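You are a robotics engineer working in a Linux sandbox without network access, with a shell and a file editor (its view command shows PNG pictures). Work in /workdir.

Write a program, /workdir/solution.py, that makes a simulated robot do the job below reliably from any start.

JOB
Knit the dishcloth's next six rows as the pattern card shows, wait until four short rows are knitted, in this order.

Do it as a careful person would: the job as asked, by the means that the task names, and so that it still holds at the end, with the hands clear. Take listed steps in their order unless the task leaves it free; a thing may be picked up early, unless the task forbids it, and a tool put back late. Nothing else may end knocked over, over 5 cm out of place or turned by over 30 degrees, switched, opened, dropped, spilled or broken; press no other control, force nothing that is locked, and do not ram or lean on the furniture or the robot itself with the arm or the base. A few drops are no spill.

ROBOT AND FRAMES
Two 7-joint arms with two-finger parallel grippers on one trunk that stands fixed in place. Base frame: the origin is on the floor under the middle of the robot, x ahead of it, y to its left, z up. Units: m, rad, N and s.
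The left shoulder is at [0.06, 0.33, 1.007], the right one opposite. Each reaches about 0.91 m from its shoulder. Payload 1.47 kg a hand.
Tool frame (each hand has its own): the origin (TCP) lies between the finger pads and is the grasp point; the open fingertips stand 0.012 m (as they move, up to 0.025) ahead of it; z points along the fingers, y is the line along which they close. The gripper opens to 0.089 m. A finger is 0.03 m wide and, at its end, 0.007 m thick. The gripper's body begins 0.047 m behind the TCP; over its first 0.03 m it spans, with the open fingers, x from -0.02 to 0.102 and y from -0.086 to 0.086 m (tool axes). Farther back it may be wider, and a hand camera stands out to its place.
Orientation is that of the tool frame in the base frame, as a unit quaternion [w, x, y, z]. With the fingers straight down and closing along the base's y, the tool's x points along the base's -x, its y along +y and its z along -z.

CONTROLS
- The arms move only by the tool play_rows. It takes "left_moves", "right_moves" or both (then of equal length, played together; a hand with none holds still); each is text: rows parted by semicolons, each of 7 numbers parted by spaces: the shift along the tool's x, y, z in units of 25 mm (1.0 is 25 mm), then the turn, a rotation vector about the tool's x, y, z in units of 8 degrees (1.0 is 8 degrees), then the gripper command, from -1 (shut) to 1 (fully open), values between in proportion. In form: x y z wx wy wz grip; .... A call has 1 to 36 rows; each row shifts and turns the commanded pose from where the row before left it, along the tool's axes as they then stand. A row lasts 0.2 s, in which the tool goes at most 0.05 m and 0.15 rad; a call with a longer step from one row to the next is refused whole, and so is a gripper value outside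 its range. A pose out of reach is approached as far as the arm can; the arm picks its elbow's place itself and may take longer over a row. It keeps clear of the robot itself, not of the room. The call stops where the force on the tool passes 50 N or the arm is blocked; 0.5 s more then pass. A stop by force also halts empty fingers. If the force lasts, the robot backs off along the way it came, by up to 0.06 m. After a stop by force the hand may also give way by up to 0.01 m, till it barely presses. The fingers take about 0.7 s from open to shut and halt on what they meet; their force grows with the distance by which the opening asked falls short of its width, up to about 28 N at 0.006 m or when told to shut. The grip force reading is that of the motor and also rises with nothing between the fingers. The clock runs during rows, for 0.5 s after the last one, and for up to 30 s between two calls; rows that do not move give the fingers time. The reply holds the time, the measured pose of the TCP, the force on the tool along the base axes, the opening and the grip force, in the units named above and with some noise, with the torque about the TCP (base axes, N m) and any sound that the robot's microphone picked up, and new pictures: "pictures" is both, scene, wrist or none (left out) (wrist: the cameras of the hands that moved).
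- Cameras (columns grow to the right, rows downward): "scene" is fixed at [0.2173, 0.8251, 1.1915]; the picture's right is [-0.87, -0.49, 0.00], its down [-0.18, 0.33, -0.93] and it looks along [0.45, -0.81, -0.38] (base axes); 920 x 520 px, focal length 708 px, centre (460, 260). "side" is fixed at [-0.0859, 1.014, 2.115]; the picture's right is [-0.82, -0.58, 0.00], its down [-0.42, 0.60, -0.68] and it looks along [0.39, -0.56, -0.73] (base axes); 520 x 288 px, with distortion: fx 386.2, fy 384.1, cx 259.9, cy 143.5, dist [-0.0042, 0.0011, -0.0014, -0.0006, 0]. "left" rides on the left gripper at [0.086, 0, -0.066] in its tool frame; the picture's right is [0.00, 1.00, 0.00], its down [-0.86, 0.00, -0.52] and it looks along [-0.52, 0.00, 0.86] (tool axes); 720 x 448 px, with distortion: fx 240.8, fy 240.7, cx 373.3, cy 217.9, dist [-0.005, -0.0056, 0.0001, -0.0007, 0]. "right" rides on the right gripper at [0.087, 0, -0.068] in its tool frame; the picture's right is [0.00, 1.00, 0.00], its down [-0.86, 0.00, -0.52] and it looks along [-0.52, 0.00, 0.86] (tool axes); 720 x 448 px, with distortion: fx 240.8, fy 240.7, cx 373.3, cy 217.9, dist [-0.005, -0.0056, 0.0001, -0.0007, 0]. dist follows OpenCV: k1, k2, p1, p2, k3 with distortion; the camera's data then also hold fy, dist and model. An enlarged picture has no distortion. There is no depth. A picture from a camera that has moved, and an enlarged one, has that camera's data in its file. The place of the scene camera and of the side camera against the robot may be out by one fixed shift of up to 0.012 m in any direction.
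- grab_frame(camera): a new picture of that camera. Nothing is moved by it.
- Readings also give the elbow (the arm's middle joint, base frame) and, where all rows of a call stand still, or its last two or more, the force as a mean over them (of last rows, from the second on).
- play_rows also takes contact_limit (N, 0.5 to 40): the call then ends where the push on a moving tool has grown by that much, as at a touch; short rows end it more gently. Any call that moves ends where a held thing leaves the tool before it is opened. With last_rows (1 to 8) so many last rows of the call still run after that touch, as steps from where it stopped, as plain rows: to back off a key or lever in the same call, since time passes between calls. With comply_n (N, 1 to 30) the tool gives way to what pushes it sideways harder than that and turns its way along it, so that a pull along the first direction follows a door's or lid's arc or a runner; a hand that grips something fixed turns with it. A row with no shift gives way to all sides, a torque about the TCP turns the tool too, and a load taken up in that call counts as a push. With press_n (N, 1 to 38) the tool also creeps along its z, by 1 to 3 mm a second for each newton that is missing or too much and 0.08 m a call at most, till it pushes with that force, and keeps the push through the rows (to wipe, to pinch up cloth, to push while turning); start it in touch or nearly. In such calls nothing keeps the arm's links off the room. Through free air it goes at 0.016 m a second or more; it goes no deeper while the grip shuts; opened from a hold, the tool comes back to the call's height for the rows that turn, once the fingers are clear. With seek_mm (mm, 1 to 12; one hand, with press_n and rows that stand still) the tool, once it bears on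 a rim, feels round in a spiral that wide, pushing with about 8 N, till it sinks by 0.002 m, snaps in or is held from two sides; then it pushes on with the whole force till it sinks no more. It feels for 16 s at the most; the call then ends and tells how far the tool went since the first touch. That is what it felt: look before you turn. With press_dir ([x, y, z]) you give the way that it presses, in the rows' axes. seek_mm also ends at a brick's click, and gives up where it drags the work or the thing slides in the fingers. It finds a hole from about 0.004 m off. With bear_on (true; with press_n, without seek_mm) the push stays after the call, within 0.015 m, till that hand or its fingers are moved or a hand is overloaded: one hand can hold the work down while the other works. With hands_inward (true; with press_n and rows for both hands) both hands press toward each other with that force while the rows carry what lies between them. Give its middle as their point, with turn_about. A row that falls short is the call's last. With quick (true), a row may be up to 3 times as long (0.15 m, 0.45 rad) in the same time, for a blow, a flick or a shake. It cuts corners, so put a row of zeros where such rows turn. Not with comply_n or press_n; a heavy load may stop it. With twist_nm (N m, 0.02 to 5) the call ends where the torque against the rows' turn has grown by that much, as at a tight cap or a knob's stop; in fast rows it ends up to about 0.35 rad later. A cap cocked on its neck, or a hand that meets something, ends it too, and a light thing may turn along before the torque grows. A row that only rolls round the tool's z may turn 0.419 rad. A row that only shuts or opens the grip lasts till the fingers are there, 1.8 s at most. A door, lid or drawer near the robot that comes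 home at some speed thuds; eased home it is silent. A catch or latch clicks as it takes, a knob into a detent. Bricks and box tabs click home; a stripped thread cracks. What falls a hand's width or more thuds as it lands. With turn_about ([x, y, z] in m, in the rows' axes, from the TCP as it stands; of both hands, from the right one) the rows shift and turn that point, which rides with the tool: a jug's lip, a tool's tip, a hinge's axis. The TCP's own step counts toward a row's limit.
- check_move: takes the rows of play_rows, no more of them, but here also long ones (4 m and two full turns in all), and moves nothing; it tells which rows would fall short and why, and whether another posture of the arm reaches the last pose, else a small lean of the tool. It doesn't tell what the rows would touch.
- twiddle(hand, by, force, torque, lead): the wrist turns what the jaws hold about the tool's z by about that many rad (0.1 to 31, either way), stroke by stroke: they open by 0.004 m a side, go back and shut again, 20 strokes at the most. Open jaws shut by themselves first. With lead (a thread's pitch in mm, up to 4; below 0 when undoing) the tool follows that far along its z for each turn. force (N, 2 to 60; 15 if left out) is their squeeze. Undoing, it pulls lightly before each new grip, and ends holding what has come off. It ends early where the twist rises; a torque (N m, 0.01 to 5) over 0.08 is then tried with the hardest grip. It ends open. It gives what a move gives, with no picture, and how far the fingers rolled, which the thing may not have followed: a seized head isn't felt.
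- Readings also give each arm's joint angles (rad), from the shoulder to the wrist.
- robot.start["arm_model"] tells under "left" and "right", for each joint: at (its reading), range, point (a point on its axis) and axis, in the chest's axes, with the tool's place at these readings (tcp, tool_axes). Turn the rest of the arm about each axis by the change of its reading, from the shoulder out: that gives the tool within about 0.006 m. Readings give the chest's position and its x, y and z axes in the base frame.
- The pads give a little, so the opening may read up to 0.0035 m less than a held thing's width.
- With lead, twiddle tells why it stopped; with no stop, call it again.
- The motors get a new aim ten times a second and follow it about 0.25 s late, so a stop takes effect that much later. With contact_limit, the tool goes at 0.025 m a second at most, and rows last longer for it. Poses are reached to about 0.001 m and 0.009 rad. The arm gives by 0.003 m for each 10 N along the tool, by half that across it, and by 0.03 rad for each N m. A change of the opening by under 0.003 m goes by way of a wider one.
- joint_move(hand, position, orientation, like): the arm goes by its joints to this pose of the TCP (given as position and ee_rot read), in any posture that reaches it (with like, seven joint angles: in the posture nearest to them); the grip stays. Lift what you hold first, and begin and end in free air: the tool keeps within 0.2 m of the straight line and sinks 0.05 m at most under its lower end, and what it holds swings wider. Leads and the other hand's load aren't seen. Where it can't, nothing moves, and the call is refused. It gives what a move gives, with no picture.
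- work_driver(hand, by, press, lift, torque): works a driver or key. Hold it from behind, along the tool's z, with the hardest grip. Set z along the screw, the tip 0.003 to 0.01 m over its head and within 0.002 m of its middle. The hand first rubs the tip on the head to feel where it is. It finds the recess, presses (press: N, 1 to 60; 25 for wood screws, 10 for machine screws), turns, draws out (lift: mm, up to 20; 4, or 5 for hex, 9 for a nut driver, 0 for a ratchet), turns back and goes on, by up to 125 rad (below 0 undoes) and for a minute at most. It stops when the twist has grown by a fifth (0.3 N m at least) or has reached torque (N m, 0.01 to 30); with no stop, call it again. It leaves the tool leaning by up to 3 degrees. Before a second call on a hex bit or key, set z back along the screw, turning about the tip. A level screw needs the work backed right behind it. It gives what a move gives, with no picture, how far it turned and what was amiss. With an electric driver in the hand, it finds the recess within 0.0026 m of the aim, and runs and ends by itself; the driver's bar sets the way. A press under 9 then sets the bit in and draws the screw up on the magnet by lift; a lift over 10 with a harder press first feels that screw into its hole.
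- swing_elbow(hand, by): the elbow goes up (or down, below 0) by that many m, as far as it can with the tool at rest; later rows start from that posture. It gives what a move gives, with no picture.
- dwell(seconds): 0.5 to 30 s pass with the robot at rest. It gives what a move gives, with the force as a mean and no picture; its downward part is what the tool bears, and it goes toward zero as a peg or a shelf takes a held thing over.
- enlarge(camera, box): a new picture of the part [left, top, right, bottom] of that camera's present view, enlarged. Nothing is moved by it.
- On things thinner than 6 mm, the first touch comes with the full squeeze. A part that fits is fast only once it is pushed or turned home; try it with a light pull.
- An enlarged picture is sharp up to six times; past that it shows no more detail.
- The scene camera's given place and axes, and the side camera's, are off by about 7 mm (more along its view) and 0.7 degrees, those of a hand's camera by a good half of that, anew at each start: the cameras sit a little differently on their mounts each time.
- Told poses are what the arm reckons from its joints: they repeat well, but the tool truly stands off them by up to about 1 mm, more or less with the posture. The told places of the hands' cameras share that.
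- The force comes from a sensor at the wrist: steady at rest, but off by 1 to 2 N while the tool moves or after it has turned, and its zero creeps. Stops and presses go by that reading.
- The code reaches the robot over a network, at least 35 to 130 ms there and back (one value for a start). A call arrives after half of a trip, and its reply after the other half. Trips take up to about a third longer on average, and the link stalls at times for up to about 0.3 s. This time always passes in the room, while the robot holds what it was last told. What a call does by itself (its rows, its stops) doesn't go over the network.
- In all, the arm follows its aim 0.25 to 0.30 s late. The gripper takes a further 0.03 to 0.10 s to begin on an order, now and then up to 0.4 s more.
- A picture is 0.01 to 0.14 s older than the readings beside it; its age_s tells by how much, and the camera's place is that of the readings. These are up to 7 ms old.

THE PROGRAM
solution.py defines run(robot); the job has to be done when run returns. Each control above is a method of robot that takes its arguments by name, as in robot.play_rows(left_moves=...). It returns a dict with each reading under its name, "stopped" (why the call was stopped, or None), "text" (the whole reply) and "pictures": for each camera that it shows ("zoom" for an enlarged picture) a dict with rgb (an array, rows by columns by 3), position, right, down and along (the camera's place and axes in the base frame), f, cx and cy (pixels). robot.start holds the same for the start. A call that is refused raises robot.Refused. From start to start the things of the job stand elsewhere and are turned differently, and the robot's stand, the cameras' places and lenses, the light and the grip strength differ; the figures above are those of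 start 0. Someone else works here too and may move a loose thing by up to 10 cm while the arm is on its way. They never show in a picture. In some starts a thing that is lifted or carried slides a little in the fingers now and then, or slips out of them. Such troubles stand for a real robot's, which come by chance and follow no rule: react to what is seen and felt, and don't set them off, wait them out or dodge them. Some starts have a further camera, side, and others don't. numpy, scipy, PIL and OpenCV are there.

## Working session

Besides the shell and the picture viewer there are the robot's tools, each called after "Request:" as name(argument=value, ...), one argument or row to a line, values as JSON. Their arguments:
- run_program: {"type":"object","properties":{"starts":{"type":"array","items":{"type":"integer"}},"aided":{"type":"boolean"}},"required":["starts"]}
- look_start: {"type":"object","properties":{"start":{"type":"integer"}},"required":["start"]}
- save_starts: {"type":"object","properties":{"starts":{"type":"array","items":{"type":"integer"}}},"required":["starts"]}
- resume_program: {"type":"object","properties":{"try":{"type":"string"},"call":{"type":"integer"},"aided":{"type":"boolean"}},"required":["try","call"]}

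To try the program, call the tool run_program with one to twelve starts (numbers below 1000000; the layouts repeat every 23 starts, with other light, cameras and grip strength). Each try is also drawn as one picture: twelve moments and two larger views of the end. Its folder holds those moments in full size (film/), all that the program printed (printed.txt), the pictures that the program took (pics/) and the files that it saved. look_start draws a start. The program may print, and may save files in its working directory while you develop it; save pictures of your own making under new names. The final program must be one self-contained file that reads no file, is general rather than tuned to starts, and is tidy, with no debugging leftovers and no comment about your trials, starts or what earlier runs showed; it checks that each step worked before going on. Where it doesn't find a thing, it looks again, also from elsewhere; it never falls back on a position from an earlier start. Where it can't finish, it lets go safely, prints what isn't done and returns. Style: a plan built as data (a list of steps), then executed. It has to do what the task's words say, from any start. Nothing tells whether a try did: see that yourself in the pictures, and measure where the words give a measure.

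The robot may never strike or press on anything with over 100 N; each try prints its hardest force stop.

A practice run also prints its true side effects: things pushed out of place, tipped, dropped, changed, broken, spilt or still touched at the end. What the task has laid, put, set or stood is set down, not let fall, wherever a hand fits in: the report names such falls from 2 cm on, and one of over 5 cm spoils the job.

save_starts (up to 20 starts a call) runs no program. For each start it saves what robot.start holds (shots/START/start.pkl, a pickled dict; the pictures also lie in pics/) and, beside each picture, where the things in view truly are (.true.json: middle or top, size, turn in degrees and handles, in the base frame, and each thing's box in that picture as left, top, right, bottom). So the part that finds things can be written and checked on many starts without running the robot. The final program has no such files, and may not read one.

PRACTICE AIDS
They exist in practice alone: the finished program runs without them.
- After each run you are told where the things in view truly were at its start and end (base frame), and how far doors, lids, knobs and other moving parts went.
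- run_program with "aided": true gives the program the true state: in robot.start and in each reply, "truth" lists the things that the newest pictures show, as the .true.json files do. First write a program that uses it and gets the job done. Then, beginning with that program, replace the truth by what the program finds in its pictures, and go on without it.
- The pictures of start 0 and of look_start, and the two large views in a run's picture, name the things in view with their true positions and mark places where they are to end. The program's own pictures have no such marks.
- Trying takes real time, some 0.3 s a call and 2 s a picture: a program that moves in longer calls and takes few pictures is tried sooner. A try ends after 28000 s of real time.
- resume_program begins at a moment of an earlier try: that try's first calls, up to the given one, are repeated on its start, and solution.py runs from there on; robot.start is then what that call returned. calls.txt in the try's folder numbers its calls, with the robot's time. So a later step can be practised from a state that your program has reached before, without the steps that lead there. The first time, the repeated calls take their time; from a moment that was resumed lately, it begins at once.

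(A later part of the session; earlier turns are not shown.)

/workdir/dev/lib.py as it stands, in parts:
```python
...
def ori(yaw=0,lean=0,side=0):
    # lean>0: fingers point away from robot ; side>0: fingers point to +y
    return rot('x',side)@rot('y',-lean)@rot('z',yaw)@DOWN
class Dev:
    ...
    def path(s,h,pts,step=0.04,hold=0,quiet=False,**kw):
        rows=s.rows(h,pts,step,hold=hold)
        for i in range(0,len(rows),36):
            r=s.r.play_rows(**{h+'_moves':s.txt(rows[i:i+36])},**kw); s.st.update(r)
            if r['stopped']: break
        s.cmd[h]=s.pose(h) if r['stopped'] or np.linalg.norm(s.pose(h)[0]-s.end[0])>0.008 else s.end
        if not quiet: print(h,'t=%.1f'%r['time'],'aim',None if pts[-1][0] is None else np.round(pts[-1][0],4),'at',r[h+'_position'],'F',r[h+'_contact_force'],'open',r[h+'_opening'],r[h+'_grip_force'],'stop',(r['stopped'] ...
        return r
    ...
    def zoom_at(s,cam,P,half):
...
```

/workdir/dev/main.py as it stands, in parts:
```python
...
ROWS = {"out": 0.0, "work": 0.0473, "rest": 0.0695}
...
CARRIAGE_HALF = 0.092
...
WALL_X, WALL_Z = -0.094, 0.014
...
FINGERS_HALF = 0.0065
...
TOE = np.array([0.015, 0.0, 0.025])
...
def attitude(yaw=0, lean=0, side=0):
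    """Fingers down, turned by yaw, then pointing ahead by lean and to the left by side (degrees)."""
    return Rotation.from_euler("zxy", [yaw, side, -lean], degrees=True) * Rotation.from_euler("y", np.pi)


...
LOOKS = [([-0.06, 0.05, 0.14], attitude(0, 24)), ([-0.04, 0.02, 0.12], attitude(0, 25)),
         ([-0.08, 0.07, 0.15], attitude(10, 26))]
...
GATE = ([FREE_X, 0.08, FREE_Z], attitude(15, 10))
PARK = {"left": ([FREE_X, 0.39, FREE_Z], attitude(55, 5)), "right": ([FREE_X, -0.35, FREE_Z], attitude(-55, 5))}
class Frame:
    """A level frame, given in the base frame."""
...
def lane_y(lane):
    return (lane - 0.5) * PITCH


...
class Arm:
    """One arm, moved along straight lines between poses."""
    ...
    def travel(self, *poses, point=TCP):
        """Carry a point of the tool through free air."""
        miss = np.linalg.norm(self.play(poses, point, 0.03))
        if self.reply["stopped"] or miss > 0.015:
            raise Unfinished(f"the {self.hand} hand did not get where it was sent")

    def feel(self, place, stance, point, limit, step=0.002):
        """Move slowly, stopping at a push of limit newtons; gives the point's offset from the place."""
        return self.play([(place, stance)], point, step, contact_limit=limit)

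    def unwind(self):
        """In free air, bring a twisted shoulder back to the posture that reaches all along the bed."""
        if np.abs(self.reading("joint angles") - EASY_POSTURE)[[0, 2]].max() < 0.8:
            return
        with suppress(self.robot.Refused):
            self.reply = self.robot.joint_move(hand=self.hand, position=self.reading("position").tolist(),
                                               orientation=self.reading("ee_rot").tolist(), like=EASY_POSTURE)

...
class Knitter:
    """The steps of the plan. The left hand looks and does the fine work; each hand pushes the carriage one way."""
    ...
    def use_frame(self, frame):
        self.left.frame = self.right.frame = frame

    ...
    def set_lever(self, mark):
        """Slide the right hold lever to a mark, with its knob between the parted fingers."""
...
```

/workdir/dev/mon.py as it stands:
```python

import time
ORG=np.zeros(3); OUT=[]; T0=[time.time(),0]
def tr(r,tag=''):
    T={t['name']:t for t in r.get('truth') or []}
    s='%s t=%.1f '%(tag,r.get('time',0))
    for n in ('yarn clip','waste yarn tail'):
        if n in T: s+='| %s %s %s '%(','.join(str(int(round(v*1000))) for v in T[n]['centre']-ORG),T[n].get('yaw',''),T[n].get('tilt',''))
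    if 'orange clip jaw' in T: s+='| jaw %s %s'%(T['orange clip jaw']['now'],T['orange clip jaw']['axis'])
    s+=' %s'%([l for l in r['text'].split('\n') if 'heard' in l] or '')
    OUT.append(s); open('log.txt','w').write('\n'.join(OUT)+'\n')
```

```bash
cd /workdir; cat > dev/x8.py <<'E'
def run(robot):
    robot.start['pictures']=dict(left=robot.grab_frame(camera='left')['pictures']['left'])
    arm=Arm(robot,'left'); arm.frame=Frame([0.572,0.0,0.8039],np.radians(-0.25))
    stance=attitude(65,15,-15); corner=TOE-[0,FINGERS_HALF,0]
    d=Dev(robot); C=np.array([0.509,0.006,0.698])
    d.path('right',[([0.36,-0.2,0.92],ori(0,30),-1),([0.42,-0.09,0.74],ori(30,50),-1)],hold=2,quiet=True)
    tr(d.zoom_at('right',C,0.05),'zoom')
    arm.feel([WALL_X,0.208+CARRIAGE_HALF,WALL_Z],stance,corner,30,step=0.016); tr(arm.reply,'208')
    rows=arm.rows([([WALL_X,0.195+CARRIAGE_HALF,WALL_Z],stance)],corner,0.02)[:1]
    r=robot.play_rows(left_moves=' '.join('%.5f'%v for v in (*rows[0],-1))); tr(r,'195')
    for i in range(60):
        r=robot.check_move(left_moves='0 0 0 0 0 0 -1')
        if 'truth' not in r: r=d.zoom_at('right',C,0.05)
        tr(r,'%d'%i)
    tr(robot.dwell(seconds=0.5))
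E
cat dev/main.py dev/lib.py dev/mon.py dev/x8.py > solution.py
```

```text
(no output)
```

Request:
resume_program(
  try="014_start24",
  call=38,
  aided=true,
)

```text
start 24: the program ran to its end; ended at 85 s after 67 calls; force stops 0; side effects: carriage is still touched; picture: runs/023_start24/film.png
truly, at the start (base frame, m): knitting machine middle [0.575, 0.0, 0.736], turned -90.0 degrees; forty-fifth right needle middle [0.605, -0.289, 0.795], slid to 0.0 (shut 0.0, open 0.07); forty-fourth right needle middle [0.606, -0.283, 0.795], slid to 0.0 (shut 0.0, open 0.07); forty-sixth right needle middle [0.605, -0.296, 0.795], slid to 0.0 (shut 0.0, open 0.07); forty-third right needle middle [0.606, -0.276, 0.795], slid to 0.0 (shut 0.0, open 0.07); forty-seventh right needle middle [0.605, -0.302, 0.795], slid to 0.0 (shut 0.0, open 0.07); forty-second right needle middle [0.606, -0.27, 0.795], slid to 0.0 (shut 0.0, open 0.07); forty-eighth right needle middle [0.605, -0.309, 0.795], slid to 0.0 (shut 0.0, open 0.07); forty-first right needle middle [0.606, -0.263, 0.795], slid to 0.0 (shut 0.0, open 0.07); forty-ninth right needle middle [0.605, -0.315, 0.795], slid to 0.0 (shut 0.0, open 0.07); fortieth right needle middle [0.606, -0.257, 0.795], slid to 0.0 (shut 0.0, open 0.07); fiftieth right needle middle [0.605, -0.322, 0.795], slid to 0.0 (shut 0.0, open 0.07); thirty-ninth right needle middle [0.606, -0.25, 0.795], slid to 0.0 (shut 0.0, open 0.07); fifty-first right needle middle [0.605, -0.328, 0.795], slid to 0.0 (shut 0.0, open 0.07); thirty-eighth right needle middle [0.606, -0.244, 0.795], slid to 0.0 (shut 0.0, open 0.07); fifty-second right needle middle [0.605, -0.335, 0.795], slid to 0.0 (shut 0.0, open 0.07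)
truly, at the end (base frame, m): knitting machine middle [0.575, 0.0, 0.736], turned -90.0 degrees; left hold lever middle [0.587, 0.275, 0.805], slid to 0.0 (shut 0.0, open 0.013); carriage middle [0.544, 0.196, 0.813], slid to -0.1962 (shut -0.44, open 0.44); stitch dial middle [0.551, 0.196, 0.834], turned to 120.0 degrees (shut 0.0, open 240.0); left slip lever middle [0.613, 0.295, 0.816], slid to 0.0 (shut 0.0, open 0.013); cast-on comb middle [0.506, 0.02, 0.72], turned -90.0 degrees; yarn clip middle [0.516, 0.02, 0.695], turned -80.0 degrees; fifty-ninth left needle middle [0.606, 0.38, 0.795], slid to 0.0 (shut 0.0, open 0.07); waste yarn tail middle [0.52, 0.023, 0.707]; orange clip jaw middle [0.52, 0.023, 0.698], turned to -0.0 degrees (shut 0.0, open 44.0); sixtieth left needle middle [0.606, 0.387, 0.795], slid to 0.0 (shut 0.0, open 0.07); carriage handle middle [0.587, 0.196, 0.861], turned to 0.0 degrees (shut 0.0, open 80.0); sixty-first left needle middle [0.606, 0.393, 0.795], slid to 0.0 (shut 0.0, open 0.07); comb's hanging weight middle [0.508, 0.015, 0.668], turned -91.0 degrees; knitting middle [0.508, 0.048, 0.756], its own corners [[0.509, 0.078, 0.717], [0.508, -0.003, 0.745], [0.508, 0.0, 0.781], [0.508, 0.096, 0.781]], 14% lying open; sixty-second left needle middle [0.606, 0.4, 0.795], slid to 0.0 (shut 0.0, open 0.07)
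truly, parts that move: forty-fifth right needle slides from 0 (shut) to 70 (open) mm: 0 at the start, 0 to 0 on the way, 0 at the end; forty-fourth right needle slides from 0 (shut) to 70 (open) mm: 0 at the start, 0 to 0 on the way, 0 at the end; forty-sixth right needle slides from 0 (shut) to 70 (open) mm: 0 at the start, 0 to 0 on the way, 0 at the end; forty-third right needle slides from 0 (shut) to 70 (open) mm: 0 at the start, 0 to 0 on the way, 0 at the end; forty-seventh right needle slides from 0 (shut) to 70 (open) mm: 0 at the start, 0 to 0 on the way, 0 at the end; forty-second right needle slides from 0 (shut) to 70 (open) mm: 0 at the start, 0 to 0 on the way, 0 at the end; forty-eighth right needle slides from 0 (shut) to 70 (open) mm: 0 at the start, 0 to 0 on the way, 0 at the end; forty-first right needle slides from 0 (shut) to 70 (open) mm: 0 at the start, 0 to 0 on the way, 0 at the end
```

```bash
cd /workdir; cut -c1-170 runs/023_start24/log.txt | uniq -f 2 -c
```

```text
      1 zoom t=0.0 | 509,3,696 -176.0 89 | 518,5,705   | jaw 17.1 [-0.03, 1.0, 0.02] 
      1 208 t=79.7 | 509,3,696 -172.0 88 | 518,5,705   | jaw 17.1 [-0.03, 1.0, 0.04] 
      1 195 t=80.5 | 516,20,695 -85.0 64 | 521,23,707   | jaw -0.0 [-0.67, 0.6, 0.44] 
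      1 0 t=0.0 | 518,20,696 -84.0 66 | 522,24,708   | jaw -0.0 [-0.72, 0.57, 0.41] 
      2 1 t=0.0 | 519,20,696 -84.0 67 | 523,24,708   | jaw -0.0 [-0.74, 0.54, 0.39] 
      1 3 t=0.0 | 519,20,696 -83.0 67 | 523,24,708   | jaw -0.0 [-0.74, 0.55, 0.39] 
      1 4 t=0.0 | 517,20,696 -82.0 66 | 522,24,708   | jaw -0.0 [-0.73, 0.55, 0.4] 
      1 5 t=0.0 | 516,20,695 -81.0 65 | 521,24,707   | jaw -0.0 [-0.72, 0.56, 0.42] 
      1 6 t=0.0 | 514,20,695 -80.0 64 | 519,23,707   | jaw -0.0 [-0.7, 0.57, 0.44] 
      1 7 t=0.0 | 513,20,695 -79.0 63 | 518,23,707   | jaw -0.0 [-0.67, 0.58, 0.46] 
      1 8 t=0.0 | 512,20,695 -79.0 62 | 517,23,707   | jaw -0.0 [-0.66, 0.59, 0.47] 
      1 9 t=0.0 | 512,20,695 -79.0 62 | 517,23,707   | jaw -0.0 [-0.65, 0.6, 0.47] 
      1 10 t=0.0 | 513,20,695 -79.0 62 | 518,23,707   | jaw -0.0 [-0.66, 0.59, 0.47] 
      1 11 t=0.0 | 514,20,695 -81.0 63 | 519,23,707   | jaw -0.0 [-0.66, 0.59, 0.46] 
      1 12 t=0.0 | 516,20,695 -82.0 64 | 520,23,707   | jaw -0.0 [-0.67, 0.59, 0.44] 
      1 13 t=0.0 | 517,20,695 -84.0 65 | 522,23,707   | jaw -0.0 [-0.69, 0.58, 0.42] 
      1 14 t=0.0 | 518,20,696 -84.0 66 | 523,23,708   | jaw -0.0 [-0.72, 0.57, 0.4] 
      2 15 t=0.0 | 519,20,696 -84.0 67 | 523,24,708   | jaw -0.0 [-0.73, 0.55, 0.4] 
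      1 17 t=0.0 | 518,20,696 -83.0 66 | 522,24,708   | jaw -0.0 [-0.73, 0.56, 0.4] 
      1 18 t=0.0 | 516,20,695 -81.0 65 | 521,23,707   | jaw -0.0 [-0.72, 0.56, 0.42] 
      1 19 t=0.0 | 515,20,695 -80.0 64 | 520,23,707   | jaw -0.0 [-0.7, 0.56, 0.43] 
      1 20 t=0.0 | 514,20,695 -78.0 63 | 519,23,707   | jaw -0.0 [-0.69, 0.57, 0.45] 
      1 21 t=0.0 | 513,20,695 -77.0 63 | 518,23,707   | jaw -0.0 [-0.68, 0.57, 0.46] 
      1 22 t=0.0 | 512,20,695 -77.0 62 | 517,23,707   | jaw -0.0 [-0.68, 0.57, 0.46] 
      1 23 t=0.0 | 517,20,696 -81.0 66 | 521,24,707   | jaw -0.0 [-0.73, 0.54, 0.41] 
      3 24 t=0.0 | 518,20,696 -82.0 66 | 522,24,708   | jaw -0.0 [-0.74, 0.54, 0.4] 
      1 27 t=0.0 | 517,20,695 -81.0 66 | 521,24,707   | jaw -0.0 [-0.73, 0.55, 0.41] 
      1 28 t=0.0 | 515,20,695 -80.0 64 | 520,23,707   | jaw -0.0 [-0.71, 0.56, 0.43] 
      1 29 t=0.0 | 515,20,695 -79.0 64 | 519,23,707   | jaw -0.0 [-0.7, 0.56, 0.44] 
      1 30 t=0.0 | 514,20,695 -78.0 63 | 519,23,707   | jaw -0.0 [-0.68, 0.57, 0.45] 
      1 31 t=0.0 | 513,20,695 -78.0 63 | 518,23,707   | jaw -0.0 [-0.68, 0.58, 0.46] 
      1 32 t=0.0 | 513,20,695 -78.0 63 | 518,23,707   | jaw -0.0 [-0.68, 0.57, 0.45] 
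      1 33 t=0.0 | 514,20,695 -78.0 63 | 519,23,707   | jaw -0.0 [-0.69, 0.57, 0.45] 
      1 34 t=0.0 | 515,20,695 -79.0 64 | 520,23,707   | jaw -0.0 [-0.7, 0.56, 0.44] 
      1 35 t=0.0 | 516,20,695 -80.0 65 | 521,23,707   | jaw -0.0 [-0.71, 0.56, 0.42] 
      1 36 t=0.0 | 517,20,695 -81.0 66 | 521,23,707   | jaw -0.0 [-0.72, 0.55, 0.41] 
      1 37 t=0.0 | 517,20,696 -82.0 66 | 522,24,707   | jaw -0.0 [-0.73, 0.55, 0.41] 
      1 38 t=0.0 | 517,20,696 -82.0 66 | 522,24,707   | jaw -0.0 [-0.73, 0.54, 0.41] 
      1 39 t=0.0 | 517,20,696 -81.0 66 | 521,24,707   | jaw -0.0 [-0.73, 0.54, 0.41] 
      1 40 t=0.0 | 516,20,695 -80.0 65 | 521,24,707   | jaw -0.0 [-0.73, 0.55, 0.42] 
      1 41 t=0.0 | 515,20,695 -79.0 65 | 520,24,707   | jaw -0.0 [-0.72, 0.55, 0.43] 
      1 42 t=0.0 | 515,20,695 -78.0 64 | 519,23,707   | jaw -0.0 [-0.71, 0.55, 0.44] 
      1 43 t=0.0 | 514,20,695 -78.0 64 | 519,23,707   | jaw -0.0 [-0.71, 0.55, 0.44] 
      1 44 t=0.0 | 514,20,695 -77.0 63 | 518,23,707   | jaw -0.0 [-0.7, 0.55, 0.45] 
      1 45 t=0.0 | 514,20,695 -77.0 63 | 519,23,707   | jaw -0.0 [-0.7, 0.55, 0.45] 
      1 46 t=0.0 | 514,20,695 -78.0 64 | 519,23,707   | jaw -0.0 [-0.71, 0.55, 0.44] 
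      1 47 t=0.0 | 515,20,695 -78.0 64 | 520,23,707   | jaw -0.0 [-0.71, 0.55, 0.44] 
      1 48 t=0.0 | 516,20,695 -79.0 65 | 520,24,707   | jaw -0.0 [-0.72, 0.55, 0.43] 
      1 49 t=0.0 | 516,20,695 -80.0 65 | 521,24,707   | jaw -0.0 [-0.72, 0.55, 0.42] 
      1 50 t=0.0 | 517,20,695 -80.0 65 | 521,24,707   | jaw -0.0 [-0.73, 0.55, 0.42] 
      1 51 t=0.0 | 517,20,695 -81.0 65 | 521,24,707   | jaw -0.0 [-0.73, 0.55, 0.41] 
      1 52 t=0.0 | 517,20,695 -81.0 65 | 521,23,707   | jaw -0.0 [-0.73, 0.55, 0.42] 
      1 53 t=0.0 | 516,20,695 -80.0 65 | 521,23,707   | jaw -0.0 [-0.72, 0.55, 0.42] 
      1 54 t=0.0 | 516,20,695 -80.0 65 | 520,23,707   | jaw -0.0 [-0.71, 0.56, 0.43] 
      1 55 t=0.0 | 515,20,695 -79.0 64 | 520,23,707   | jaw -0.0 [-0.71, 0.56, 0.43] 
      1 56 t=0.0 | 515,20,695 -79.0 64 | 519,23,707   | jaw -0.0 [-0.7, 0.56, 0.44] 
      2 57 t=0.0 | 514,20,695 -78.0 64 | 519,23,707   | jaw -0.0 [-0.7, 0.56, 0.44] 
      1 59 t=0.0 | 515,20,695 -78.0 64 | 519,23,707   | jaw -0.0 [-0.71, 0.56, 0.44] 
      1  t=85.2 | 516,20,695 -80.0 65 | 520,23,707   | jaw -0.0 [-0.72, 0.55, 0.42] 
```

```bash
cd /workdir; cat > dev/x9.py <<'E'
def setup(robot):
    M=np.array([t for t in robot.start['truth'] if t['name']=='knitting machine'][0]['centre']); M[2]=0; ORG[:]=M
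    k=Knitter(robot); k.bed=Frame(M+[-0.0025,0.0,0.8035],0); k.use_frame(k.bed); k.carriage=0.276
    k.find_carriage=lambda near:None
    d=Dev(robot); C=M+[-0.066,0.006,0.698]
    k.left.travel(GATE); k.left.unwind(); k.left.travel(LOOKS[0])
    d.path('right',[(M+[-0.215,-0.2,0.92],ori(0,30),-1),(M+[-0.17,-0.09,0.74],ori(30,50),-1),(M+[-0.115,-0.045,0.71],ori(30,50),-1)],hold=2,quiet=True)
    tr(d.zoom_at('right',C,0.04),'start')
    return k,M,d,C
def run(robot):
    k,M,d,C=setup(robot); arm=k.left; stance=attitude(0,28); y=lane_y(15)
    behind, front, low = ROWS["work"] + 0.008, ROWS["out"] + 0.0025, -0.0055
    arm.travel(([0.03, y, 0.03], stance), point=TOE)
    arm.feel([behind, y, 0.008], stance, TOE, 3, step=0.004)
    arm.feel([behind, y, low], stance, TOE, 3)
    for x in np.linspace(behind,front,6)[1:]:
        t=time.time(); arm.feel([x,y,low],stance,TOE,5,step=0.00036); tr(arm.reply,'x %.0f real %.1f'%(x*1000,time.time()-t))
    tr(d.zoom_at('right',C,0.04),'end')
E
sed -i "s/for n in ('yarn clip','waste yarn tail')/for n in ('yarn clip',\"comb's hanging weight\")/" dev/mon.py
cat dev/main.py dev/lib.py dev/mon.py dev/x9.py > solution.py
```

```text
(no output)
```

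Request:
run_program(
  starts=[24,49,46,3],
  aided=true,
)

```text
start 24: the program ran to its end; ended at 51 s after 13 calls; force stops 0; side effects: needle L15 is still touched; needle L14 is still touched; picture: runs/024_start24/film.png
truly, at the start (base frame, m): knitting machine middle [0.575, 0.0, 0.736], turned -90.0 degrees; forty-fifth right needle middle [0.605, -0.289, 0.795], slid to 0.0 (shut 0.0, open 0.07); forty-fourth right needle middle [0.606, -0.283, 0.795], slid to 0.0 (shut 0.0, open 0.07); forty-sixth right needle middle [0.605, -0.296, 0.795], slid to 0.0 (shut 0.0, open 0.07); forty-third right needle middle [0.606, -0.276, 0.795], slid to 0.0 (shut 0.0, open 0.07); forty-seventh right needle middle [0.605, -0.302, 0.795], slid to 0.0 (shut 0.0, open 0.07); forty-second right needle middle [0.606, -0.27, 0.795], slid to 0.0 (shut 0.0, open 0.07); forty-eighth right needle middle [0.605, -0.309, 0.795], slid to 0.0 (shut 0.0, open 0.07); forty-first right needle middle [0.606, -0.263, 0.795], slid to 0.0 (shut 0.0, open 0.07); forty-ninth right needle middle [0.605, -0.315, 0.795], slid to 0.0 (shut 0.0, open 0.07); fortieth right needle middle [0.606, -0.257, 0.795], slid to 0.0 (shut 0.0, open 0.07); fiftieth right needle middle [0.605, -0.322, 0.795], slid to 0.0 (shut 0.0, open 0.07); thirty-ninth right needle middle [0.606, -0.25, 0.795], slid to 0.0 (shut 0.0, open 0.07); fifty-first right needle middle [0.605, -0.328, 0.795], slid to 0.0 (shut 0.0, open 0.07); thirty-eighth right needle middle [0.606, -0.244, 0.795], slid to 0.0 (shut 0.0, open 0.07); fifty-second right needle middle [0.605, -0.335, 0.795], slid to 0.0 (shut 0.0, open 0.07)
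truly, at the end (base frame, m): knitting machine middle [0.575, 0.0, 0.736], turned -90.0 degrees; eighteenth left needle middle [0.606, 0.114, 0.795], slid to 0.0 (shut 0.0, open 0.07); fifteenth left needle middle [0.536, 0.094, 0.795], slid to 0.0695 (shut 0.0, open 0.07); twentieth left needle middle [0.606, 0.127, 0.795], slid to 0.0 (shut 0.0, open 0.07); fourteenth left needle middle [0.536, 0.088, 0.795], slid to 0.0695 (shut 0.0, open 0.07); thirteenth left needle middle [0.536, 0.081, 0.795], slid to 0.0695 (shut 0.0, open 0.07); twelfth left needle middle [0.536, 0.075, 0.795], slid to 0.0695 (shut 0.0, open 0.07); twenty-first left needle middle [0.606, 0.133, 0.795], slid to 0.0 (shut 0.0, open 0.07); eleventh left needle middle [0.536, 0.068, 0.795], slid to 0.0695 (shut 0.0, open 0.07); twenty-second left needle middle [0.606, 0.14, 0.795], slid to 0.0 (shut 0.0, open 0.07); tenth left needle middle [0.536, 0.062, 0.795], slid to 0.0695 (shut 0.0, open 0.07); ninth left needle middle [0.536, 0.055, 0.795], slid to 0.0695 (shut 0.0, open 0.07); twenty-third left needle middle [0.606, 0.146, 0.795], slid to 0.0 (shut 0.0, open 0.07); yarn clip middle [0.51, 0.004, 0.695], turned -150.0 degrees; eighth left needle middle [0.536, 0.049, 0.795], slid to 0.0695 (shut 0.0, open 0.07); twenty-fourth left needle middle [0.606, 0.153, 0.795], slid to 0.0 (shut 0.0, open 0.07)
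truly, parts that move: forty-fifth right needle slides from 0 (shut) to 70 (open) mm: 0 at the start, 0 to 0 on the way, 0 at the end; forty-fourth right needle slides from 0 (shut) to 70 (open) mm: 0 at the start, 0 to 0 on the way, 0 at the end; forty-sixth right needle slides from 0 (shut) to 70 (open) mm: 0 at the start, 0 to 0 on the way, 0 at the end; forty-third right needle slides from 0 (shut) to 70 (open) mm: 0 at the start, 0 to 0 on the way, 0 at the end; forty-seventh right needle slides from 0 (shut) to 70 (open) mm: 0 at the start, 0 to 0 on the way, 0 at the end; forty-second right needle slides from 0 (shut) to 70 (open) mm: 0 at the start, 0 to 0 on the way, 0 at the end; forty-eighth right needle slides from 0 (shut) to 70 (open) mm: 0 at the start, 0 to 0 on the way, 0 at the end; forty-first right needle slides from 0 (shut) to 70 (open) mm: 0 at the start, 0 to 0 on the way, 0 at the end

start 49: the program ran to its end; ended at 51 s after 13 calls; force stops 0; side effects: needle L15 is still touched; needle L14 is still touched; picture: runs/024_start49/film.png
truly, at the start (base frame, m): knitting machine middle [0.625, -0.05, 0.736], turned -90.0 degrees; stitch dial middle [0.601, 0.226, 0.834], turned to 120.0 degrees (shut 0.0, open 240.0); carriage handle middle [0.637, 0.226, 0.861], turned to 0.0 degrees (shut 0.0, open 80.0); carriage middle [0.594, 0.226, 0.813], slid to -0.276 (shut -0.44, open 0.44); right hold lever middle [0.637, 0.147, 0.805], slid to 0.0 (shut 0.0, open 0.013); fourteenth left needle middle [0.586, 0.038, 0.795], slid to 0.0695 (shut 0.0, open 0.07); thirteenth left needle middle [0.586, 0.031, 0.795], slid to 0.0695 (shut 0.0, open 0.07); twelfth left needle middle [0.586, 0.025, 0.795], slid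 to 0.0695 (shut 0.0, open 0.07); right slip lever middle [0.663, 0.127, 0.816], slid to 0.0 (shut 0.0, open 0.013); eleventh left needle middle [0.586, 0.018, 0.795], slid to 0.0695 (shut 0.0, open 0.07); tenth left needle middle [0.586, 0.012, 0.795], slid to 0.0695 (shut 0.0, open 0.07); ninth left needle middle [0.586, 0.005, 0.795], slid to 0.0695 (shut 0.0, open 0.07); eighth left needle middle [0.586, -0.001, 0.795], slid to 0.0695 (shut 0.0, open 0.07); left hold lever middle [0.637, 0.304, 0.805], slid to 0.0 (shut 0.0, open 0.013); seventh left needle middle [0.586, -0.008, 0.795], slid to 0.0695 (shut 0.0, open 0.07); sixth left needle middle [0.586, -0.014, 0.795], slid to 0.0695 (shut 0.0, open 0.07)
truly, at the end (base frame, m): knitting machine middle [0.625, -0.05, 0.736], turned -90.0 degrees; fifteenth left needle middle [0.586, 0.044, 0.795], slid to 0.0695 (shut 0.0, open 0.07); fourteenth left needle middle [0.586, 0.038, 0.795], slid to 0.0695 (shut 0.0, open 0.07); thirteenth left needle middle [0.586, 0.031, 0.795], slid to 0.0695 (shut 0.0, open 0.07); twelfth left needle middle [0.586, 0.025, 0.795], slid to 0.0695 (shut 0.0, open 0.07); eleventh left needle middle [0.586, 0.018, 0.795], slid to 0.0695 (shut 0.0, open 0.07); tenth left needle middle [0.586, 0.012, 0.795], slid to 0.0695 (shut 0.0, open 0.07); ninth left needle middle [0.586, 0.005, 0.795], slid to 0.0695 (shut 0.0, open 0.07); yarn clip middle [0.56, -0.046, 0.695], turned -150.0 degrees; eighth left needle middle [0.586, -0.001, 0.795], slid to 0.0695 (shut 0.0, open 0.07); seventh left needle middle [0.586, -0.008, 0.795], slid to 0.0695 (shut 0.0, open 0.07); orange clip jaw middle [0.566, -0.046, 0.697], turned to 16.6 degrees (shut 0.0, open 44.0); waste yarn tail middle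 [0.569, -0.044, 0.705]; sixth left needle middle [0.586, -0.014, 0.795], slid to 0.0695 (shut 0.0, open 0.07); cast-on comb middle [0.556, -0.03, 0.72], turned -90.0 degrees; fifth left needle middle [0.586, -0.021, 0.795], slid to 0.0695 (shut 0.0, open 0.07)
truly, parts that move: stitch dial turns from 0 (shut) to 240 (open) degrees: 120 at the start, 120 to 120 on the way, 120 at the end; carriage handle turns from 0 (shut) to 80 (open) degrees: 0 at the start, 0 to 0 on the way, 0 at the end; carriage slides from -440 (shut) to 440 (open) mm: -276 at the start, -276 to -276 on the way, -276 at the end; right hold lever slides from 0 (shut) to 13 (open) mm: 0 at the start, 0 to 0 on the way, 0 at the end; fourteenth left needle slides from 0 (shut) to 70 (open) mm: 69.5 at the start, 69.5 to 69.5 on the way, 69.5 at the end; thirteenth left needle slides from 0 (shut) to 70 (open) mm: 69.5 at the start, 69.5 to 69.5 on the way, 69.5 at the end; twelfth left needle slides from 0 (shut) to 70 (open) mm: 69.5 at the start, 69.5 to 69.5 on the way, 69.5 at the end; right slip lever slides from 0 (shut) to 13 (open) mm: 0 at the start, 0 to 0 on the way, 0 at the end

start 46: the program ran to its end; ended at 52 s after 13 calls; force stops 0; side effects: needle L15 is still touched; picture: runs/024_start46/film.png
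truly, at the start (base frame, m): knitting machine middle [0.675, -0.05, 0.736], turned -90.0 degrees; stitch dial middle [0.651, 0.226, 0.834], turned to 120.0 degrees (shut 0.0, open 240.0); fourteenth left needle middle [0.636, 0.038, 0.795], slid to 0.0695 (shut 0.0, open 0.07); thirteenth left needle middle [0.636, 0.031, 0.795], slid to 0.0695 (shut 0.0, open 0.07); twelfth left needle middle [0.636, 0.025, 0.795], slid to 0.0695 (shut 0.0, open 0.07); eleventh left needle middle [0.636, 0.018, 0.795], slid to 0.0695 (shut 0.0, open 0.07); tenth left needle middle [0.636, 0.012, 0.795], slid to 0.0695 (shut 0.0, open 0.07); ninth left needle middle [0.636, 0.005, 0.795], slid to 0.0695 (shut 0.0, open 0.07); carriage middle [0.644, 0.226, 0.813], slid to -0.276 (shut -0.44, open 0.44); eighth left needle middle [0.636, -0.001, 0.795], slid to 0.0695 (shut 0.0, open 0.07); carriage handle middle [0.687, 0.226, 0.861], turned to 0.0 degrees (shut 0.0, open 80.0); seventh left needle middle [0.636, -0.008, 0.795], slid to 0.0695 (shut 0.0, open 0.07); sixth left needle middle [0.636, -0.014, 0.795], slid to 0.0695 (shut 0.0, open 0.07); fifth left needle middle [0.636, -0.021, 0.795], slid to 0.0695 (shut 0.0, open 0.07); fourth left needle middle [0.636, -0.027, 0.795], slid to 0.0695 (shut 0.0, open 0.07); third left needle middle [0.636, -0.034, 0.795], slid to 0.0695 (shut 0.0, open 0.07)
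truly, at the end (base frame, m): knitting machine middle [0.675, -0.05, 0.736], turned -90.0 degrees; fifteenth left needle middle [0.636, 0.044, 0.795], slid to 0.0695 (shut 0.0, open 0.07); fourteenth left needle middle [0.636, 0.038, 0.795], slid to 0.0695 (shut 0.0, open 0.07); thirteenth left needle middle [0.636, 0.031, 0.795], slid to 0.0695 (shut 0.0, open 0.07); twelfth left needle middle [0.636, 0.025, 0.795], slid to 0.0695 (shut 0.0, open 0.07); eleventh left needle middle [0.636, 0.018, 0.795], slid to 0.0695 (shut 0.0, open 0.07); twenty-second left needle middle [0.706, 0.09, 0.795], slid to 0.0 (shut 0.0, open 0.07); tenth left needle middle [0.636, 0.012, 0.795], slid to 0.0695 (shut 0.0, open 0.07); ninth left needle middle [0.636, 0.005, 0.795], slid to 0.0695 (shut 0.0, open 0.07); twenty-third left needle middle [0.706, 0.096, 0.795], slid to 0.0 (shut 0.0, open 0.07); yarn clip middle [0.61, -0.046, 0.695], turned -151.0 degrees; eighth left needle middle [0.636, -0.001, 0.795], slid to 0.0695 (shut 0.0, open 0.07); twenty-fourth left needle middle [0.706, 0.103, 0.795], slid to 0.0 (shut 0.0, open 0.07); orange clip jaw middle [0.616, -0.046, 0.697], turned to 16.7 degrees (shut 0.0, open 44.0); seventh left needle middle [0.636, -0.008, 0.795], slid to 0.0695 (shut 0.0, open 0.07); waste yarn tail middle [0.619, -0.044, 0.705]
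truly, parts that move: stitch dial turns from 0 (shut) to 240 (open) degrees: 120 at the start, 120 to 120 on the way, 120 at the end; fourteenth left needle slides from 0 (shut) to 70 (open) mm: 69.5 at the start, 69.5 to 69.5 on the way, 69.5 at the end; thirteenth left needle slides from 0 (shut) to 70 (open) mm: 69.5 at the start, 69.5 to 69.5 on the way, 69.5 at the end; twelfth left needle slides from 0 (shut) to 70 (open) mm: 69.5 at the start, 69.5 to 69.5 on the way, 69.5 at the end; eleventh left needle slides from 0 (shut) to 70 (open) mm: 69.5 at the start, 69.5 to 69.5 on the way, 69.5 at the end; tenth left needle slides from 0 (shut) to 70 (open) mm: 69.5 at the start, 69.5 to 69.5 on the way, 69.5 at the end; ninth left needle slides from 0 (shut) to 70 (open) mm: 69.5 at the start, 69.5 to 69.5 on the way, 69.5 at the end; carriage slides from -440 (shut) to 440 (open) mm: -276 at the start, -276 to -276 on the way, -276 at the end

start 3: the program ran to its end; ended at 51 s after 13 calls; force stops 0; side effects: needle L15 is still touched; needle L14 is still touched; picture: runs/024_start3/film.png
truly, at the start (base frame, m): knitting machine middle [0.625, -0.05, 0.736], turned -90.0 degrees; stitch dial middle [0.601, 0.226, 0.834], turned to 120.0 degrees (shut 0.0, open 240.0); carriage handle middle [0.637, 0.226, 0.861], turned to 0.0 degrees (shut 0.0, open 80.0); carriage middle [0.594, 0.226, 0.813], slid to -0.276 (shut -0.44, open 0.44); twenty-fourth right needle middle [0.656, -0.203, 0.795], slid to 0.0 (shut 0.0, open 0.07); twenty-fifth right needle middle [0.656, -0.209, 0.795], slid to 0.0 (shut 0.0, open 0.07); twenty-third right needle middle [0.656, -0.196, 0.795], slid to 0.0 (shut 0.0, open 0.07); twenty-sixth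 right needle middle [0.656, -0.216, 0.795], slid to 0.0 (shut 0.0, open 0.07); twenty-second right needle middle [0.656, -0.19, 0.795], slid to 0.0 (shut 0.0, open 0.07); twenty-seventh right needle middle [0.656, -0.222, 0.795], slid to 0.0 (shut 0.0, open 0.07); twenty-first right needle middle [0.656, -0.183, 0.795], slid to 0.0 (shut 0.0, open 0.07); twenty-eighth right needle middle [0.656, -0.229, 0.795], slid to 0.0 (shut 0.0, open 0.07); twentieth right needle middle [0.656, -0.177, 0.795], slid to 0.0 (shut 0.0, open 0.07); twenty-ninth right needle middle [0.656, -0.235, 0.795], slid to 0.0 (shut 0.0, open 0.07); nineteenth right needle middle [0.656, -0.17, 0.795], slid to 0.0 (shut 0.0, open 0.07); thirtieth right needle middle [0.656, -0.242, 0.795], slid to 0.0 (shut 0.0, open 0.07)
truly, at the end (base frame, m): knitting machine middle [0.625, -0.05, 0.736], turned -90.0 degrees; fifteenth left needle middle [0.586, 0.044, 0.795], slid to 0.0695 (shut 0.0, open 0.07); fourteenth left needle middle [0.586, 0.038, 0.795], slid to 0.0695 (shut 0.0, open 0.07); thirteenth left needle middle [0.586, 0.031, 0.795], slid to 0.0695 (shut 0.0, open 0.07); twelfth left needle middle [0.586, 0.025, 0.795], slid to 0.0695 (shut 0.0, open 0.07); eleventh left needle middle [0.586, 0.018, 0.795], slid to 0.0695 (shut 0.0, open 0.07); tenth left needle middle [0.586, 0.012, 0.795], slid to 0.0695 (shut 0.0, open 0.07); ninth left needle middle [0.586, 0.005, 0.795], slid to 0.0695 (shut 0.0, open 0.07); yarn clip middle [0.56, -0.046, 0.695], turned -151.0 degrees; eighth left needle middle [0.586, -0.001, 0.795], slid to 0.0695 (shut 0.0, open 0.07); twenty-fourth left needle middle [0.656, 0.103, 0.795], slid to 0.0 (shut 0.0, open 0.07); seventh left needle middle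 [0.586, -0.008, 0.795], slid to 0.0695 (shut 0.0, open 0.07); orange clip jaw middle [0.566, -0.046, 0.697], turned to 16.7 degrees (shut 0.0, open 44.0); waste yarn tail middle [0.569, -0.044, 0.705]; twenty-fifth left needle middle [0.656, 0.109, 0.795], slid to 0.0 (shut 0.0, open 0.07); cast-on comb middle [0.556, -0.03, 0.72], turned -90.0 degrees
truly, parts that move: stitch dial turns from 0 (shut) to 240 (open) degrees: 120 at the start, 120 to 120 on the way, 120 at the end; carriage handle turns from 0 (shut) to 80 (open) degrees: 0 at the start, 0 to 0 on the way, 0 at the end; carriage slides from -440 (shut) to 440 (open) mm: -276 at the start, -276 to -276 on the way, -276 at the end; twenty-fourth right needle slides from 0 (shut) to 70 (open) mm: 0 at the start, 0 to 0 on the way, 0 at the end; twenty-fifth right needle slides from 0 (shut) to 70 (open) mm: 0 at the start, 0 to 0 on the way, 0 at the end; twenty-third right needle slides from 0 (shut) to 70 (open) mm: 0 at the start, 0 to 0 on the way, 0 at the end; twenty-sixth right needle slides from 0 (shut) to 70 (open) mm: 0 at the start, 0 to 0 on the way, 0 at the end; twenty-second right needle slides from 0 (shut) to 70 (open) mm: 0 at the start, 0 to 0 on the way, 0 at the end
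```

```bash
cd /workdir; for f in runs/024_*/log.txt; do echo $f; cut -c1-170 $f; done
```

```text
runs/024_start24/log.txt
start t=0.0 | -69,-8,700 124.0 110 | -67,15,668 -91.0 0 | jaw 17.3 [-0.01, 0.94, -0.35] 
x 45 real 14.0 t=22.1 | -67,-1,697 163.0 97 | jaw 17.2 [-0.01, 0.99, -0.12] 
x 34 real 15.1 t=29.1 | -66,4,695 -165.0 84 | jaw 17.0 [-0.04, 0.99, 0.1] 
x 24 real 12.9 t=36.9 | -66,4,695 -156.0 80  
x 13 real 11.2 t=43.5  
x 2 real 10.6 t=50.9  
end t=0.0  
runs/024_start3/log.txt
start t=0.0 | -69,-8,700 124.0 110 | -67,15,668 -91.0 0 | jaw 17.3 [-0.01, 0.94, -0.35] 
x 45 real 13.2 t=21.6 | -67,-1,697 160.0 98 | -67,15,668 -91.0 0 | jaw 17.2 [-0.01, 0.99, -0.14] 
x 34 real 16.7 t=29.2 | -66,4,695 -166.0 84 | jaw 17.0 [-0.04, 0.99, 0.1] 
x 24 real 11.7 t=36.0 | -66,4,695 -157.0 81 | jaw 16.9 [-0.05, 0.98, 0.16] 
x 13 real 12.2 t=43.2 | -65,4,695 -153.0 79 | jaw 16.8 [-0.07, 0.98, 0.2] 
x 2 real 11.0 t=50.6 | -65,4,695 -151.0 78 | jaw 16.7 [-0.08, 0.97, 0.21] 
end t=0.0 | -65,4,695 -151.0 78 | jaw 16.7 [-0.08, 0.97, 0.21] 
runs/024_start46/log.txt
start t=0.0 | -69,-8,700 124.0 110 | -67,15,668 -91.0 0 | jaw 17.3 [-0.01, 0.94, -0.35] 
x 45 real 12.4 t=22.2 | -67,-2,697 156.0 100 | -67,15,668 -90.0 0 | jaw 17.3 [-0.01, 0.99, -0.17] 
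x 34 real 16.7 t=29.3 | -66,4,695 -167.0 85 | jaw 17.1 [-0.03, 1.0, 0.09] 
x 24 real 12.4 t=36.9 | -66,4,695 -158.0 81 | jaw 16.9 [-0.05, 0.99, 0.16] 
x 13 real 13.2 t=44.5 | -65,4,695 -153.0 79 | jaw 16.8 [-0.07, 0.98, 0.2] 
x 2 real 11.2 t=51.9 | -65,4,695 -151.0 78 | jaw 16.7 [-0.08, 0.97, 0.21] 
end t=0.0 | -65,4,695 -151.0 78 | jaw 16.7 [-0.08, 0.97, 0.21] 
runs/024_start49/log.txt
start t=0.0 | -69,-8,700 124.0 110 | -67,15,668 -91.0 0 | jaw 17.3 [-0.01, 0.94, -0.35] 
x 45 real 13.3 t=22.1 | -67,-1,697 162.0 97 | -67,15,668 -91.0 0 | jaw 17.2 [-0.01, 0.99, -0.13] 
x 34 real 16.0 t=29.4 | -66,4,695 -165.0 84 | -67,15,668 -90.0 0 | jaw 17.0 [-0.04, 0.99, 0.1] 
x 24 real 13.1 t=37.0 | -66,4,695 -156.0 80 | -67,15,668 -90.0 0 | jaw 16.9 [-0.06, 0.98, 0.17] 
x 13 real 12.5 t=43.9 | -65,4,695 -152.0 78 | jaw 16.7 [-0.07, 0.98, 0.2] 
x 2 real 9.7 t=50.8 | -65,4,695 -150.0 77 | jaw 16.6 [-0.08, 0.97, 0.22] 
end t=0.0 | -65,4,695 -150.0 77 | jaw 16.6 [-0.08, 0.97, 0.22] 
```

```bash
cd /workdir; python - <<'E'
s=open('dev/x9.py').read()
s=s.replace("""tr(arm.reply,'x %.0f real %.1f'%(x*1000,time.time()-t))
    tr(d.zoom_at('right',C,0.04),'end')
""","""
    x=front+0.007
    arm.travel(([x, y, low + 0.003], stance), ([x, y, 0.02], stance), ([0.0, y, 0.05], stance), point=TOE)
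    k.set_lever('II')
    stance=attitude(65,15,-15); corner=TOE-[0,FINGERS_HALF,0]; y0=k.carriage+0.112
    arm.travel(GATE,PARK['left']); tr(arm.reply,'pushed'); arm.travel(([WALL_X,y0,0.12],stance),point=corner); arm.unwind(); arm.travel(([WALL_X,y0,WALL_Z],stance),point=corner)
    for y in (0.208,0.2,0.19,0.17,0.0):
        t=time.time(); arm.feel([WALL_X,y+CARRIAGE_HALF,WALL_Z],stance,corner,30,step=0.016); tr(arm.reply,'%.0f real %.1f'%(y*1000,time.time()-t))
    arm.travel(([WALL_X,0.12,WALL_Z],stance),([WALL_X,0.12,0.1],stance),point=corner); arm.travel(PARK['left'])
    tr(arm.reply,'passed')
""")
open('dev/x10.py','w').write(s)
E
cat dev/main.py dev/lib.py dev/mon.py dev/x10.py > solution.py
```

```text
(no output)
```

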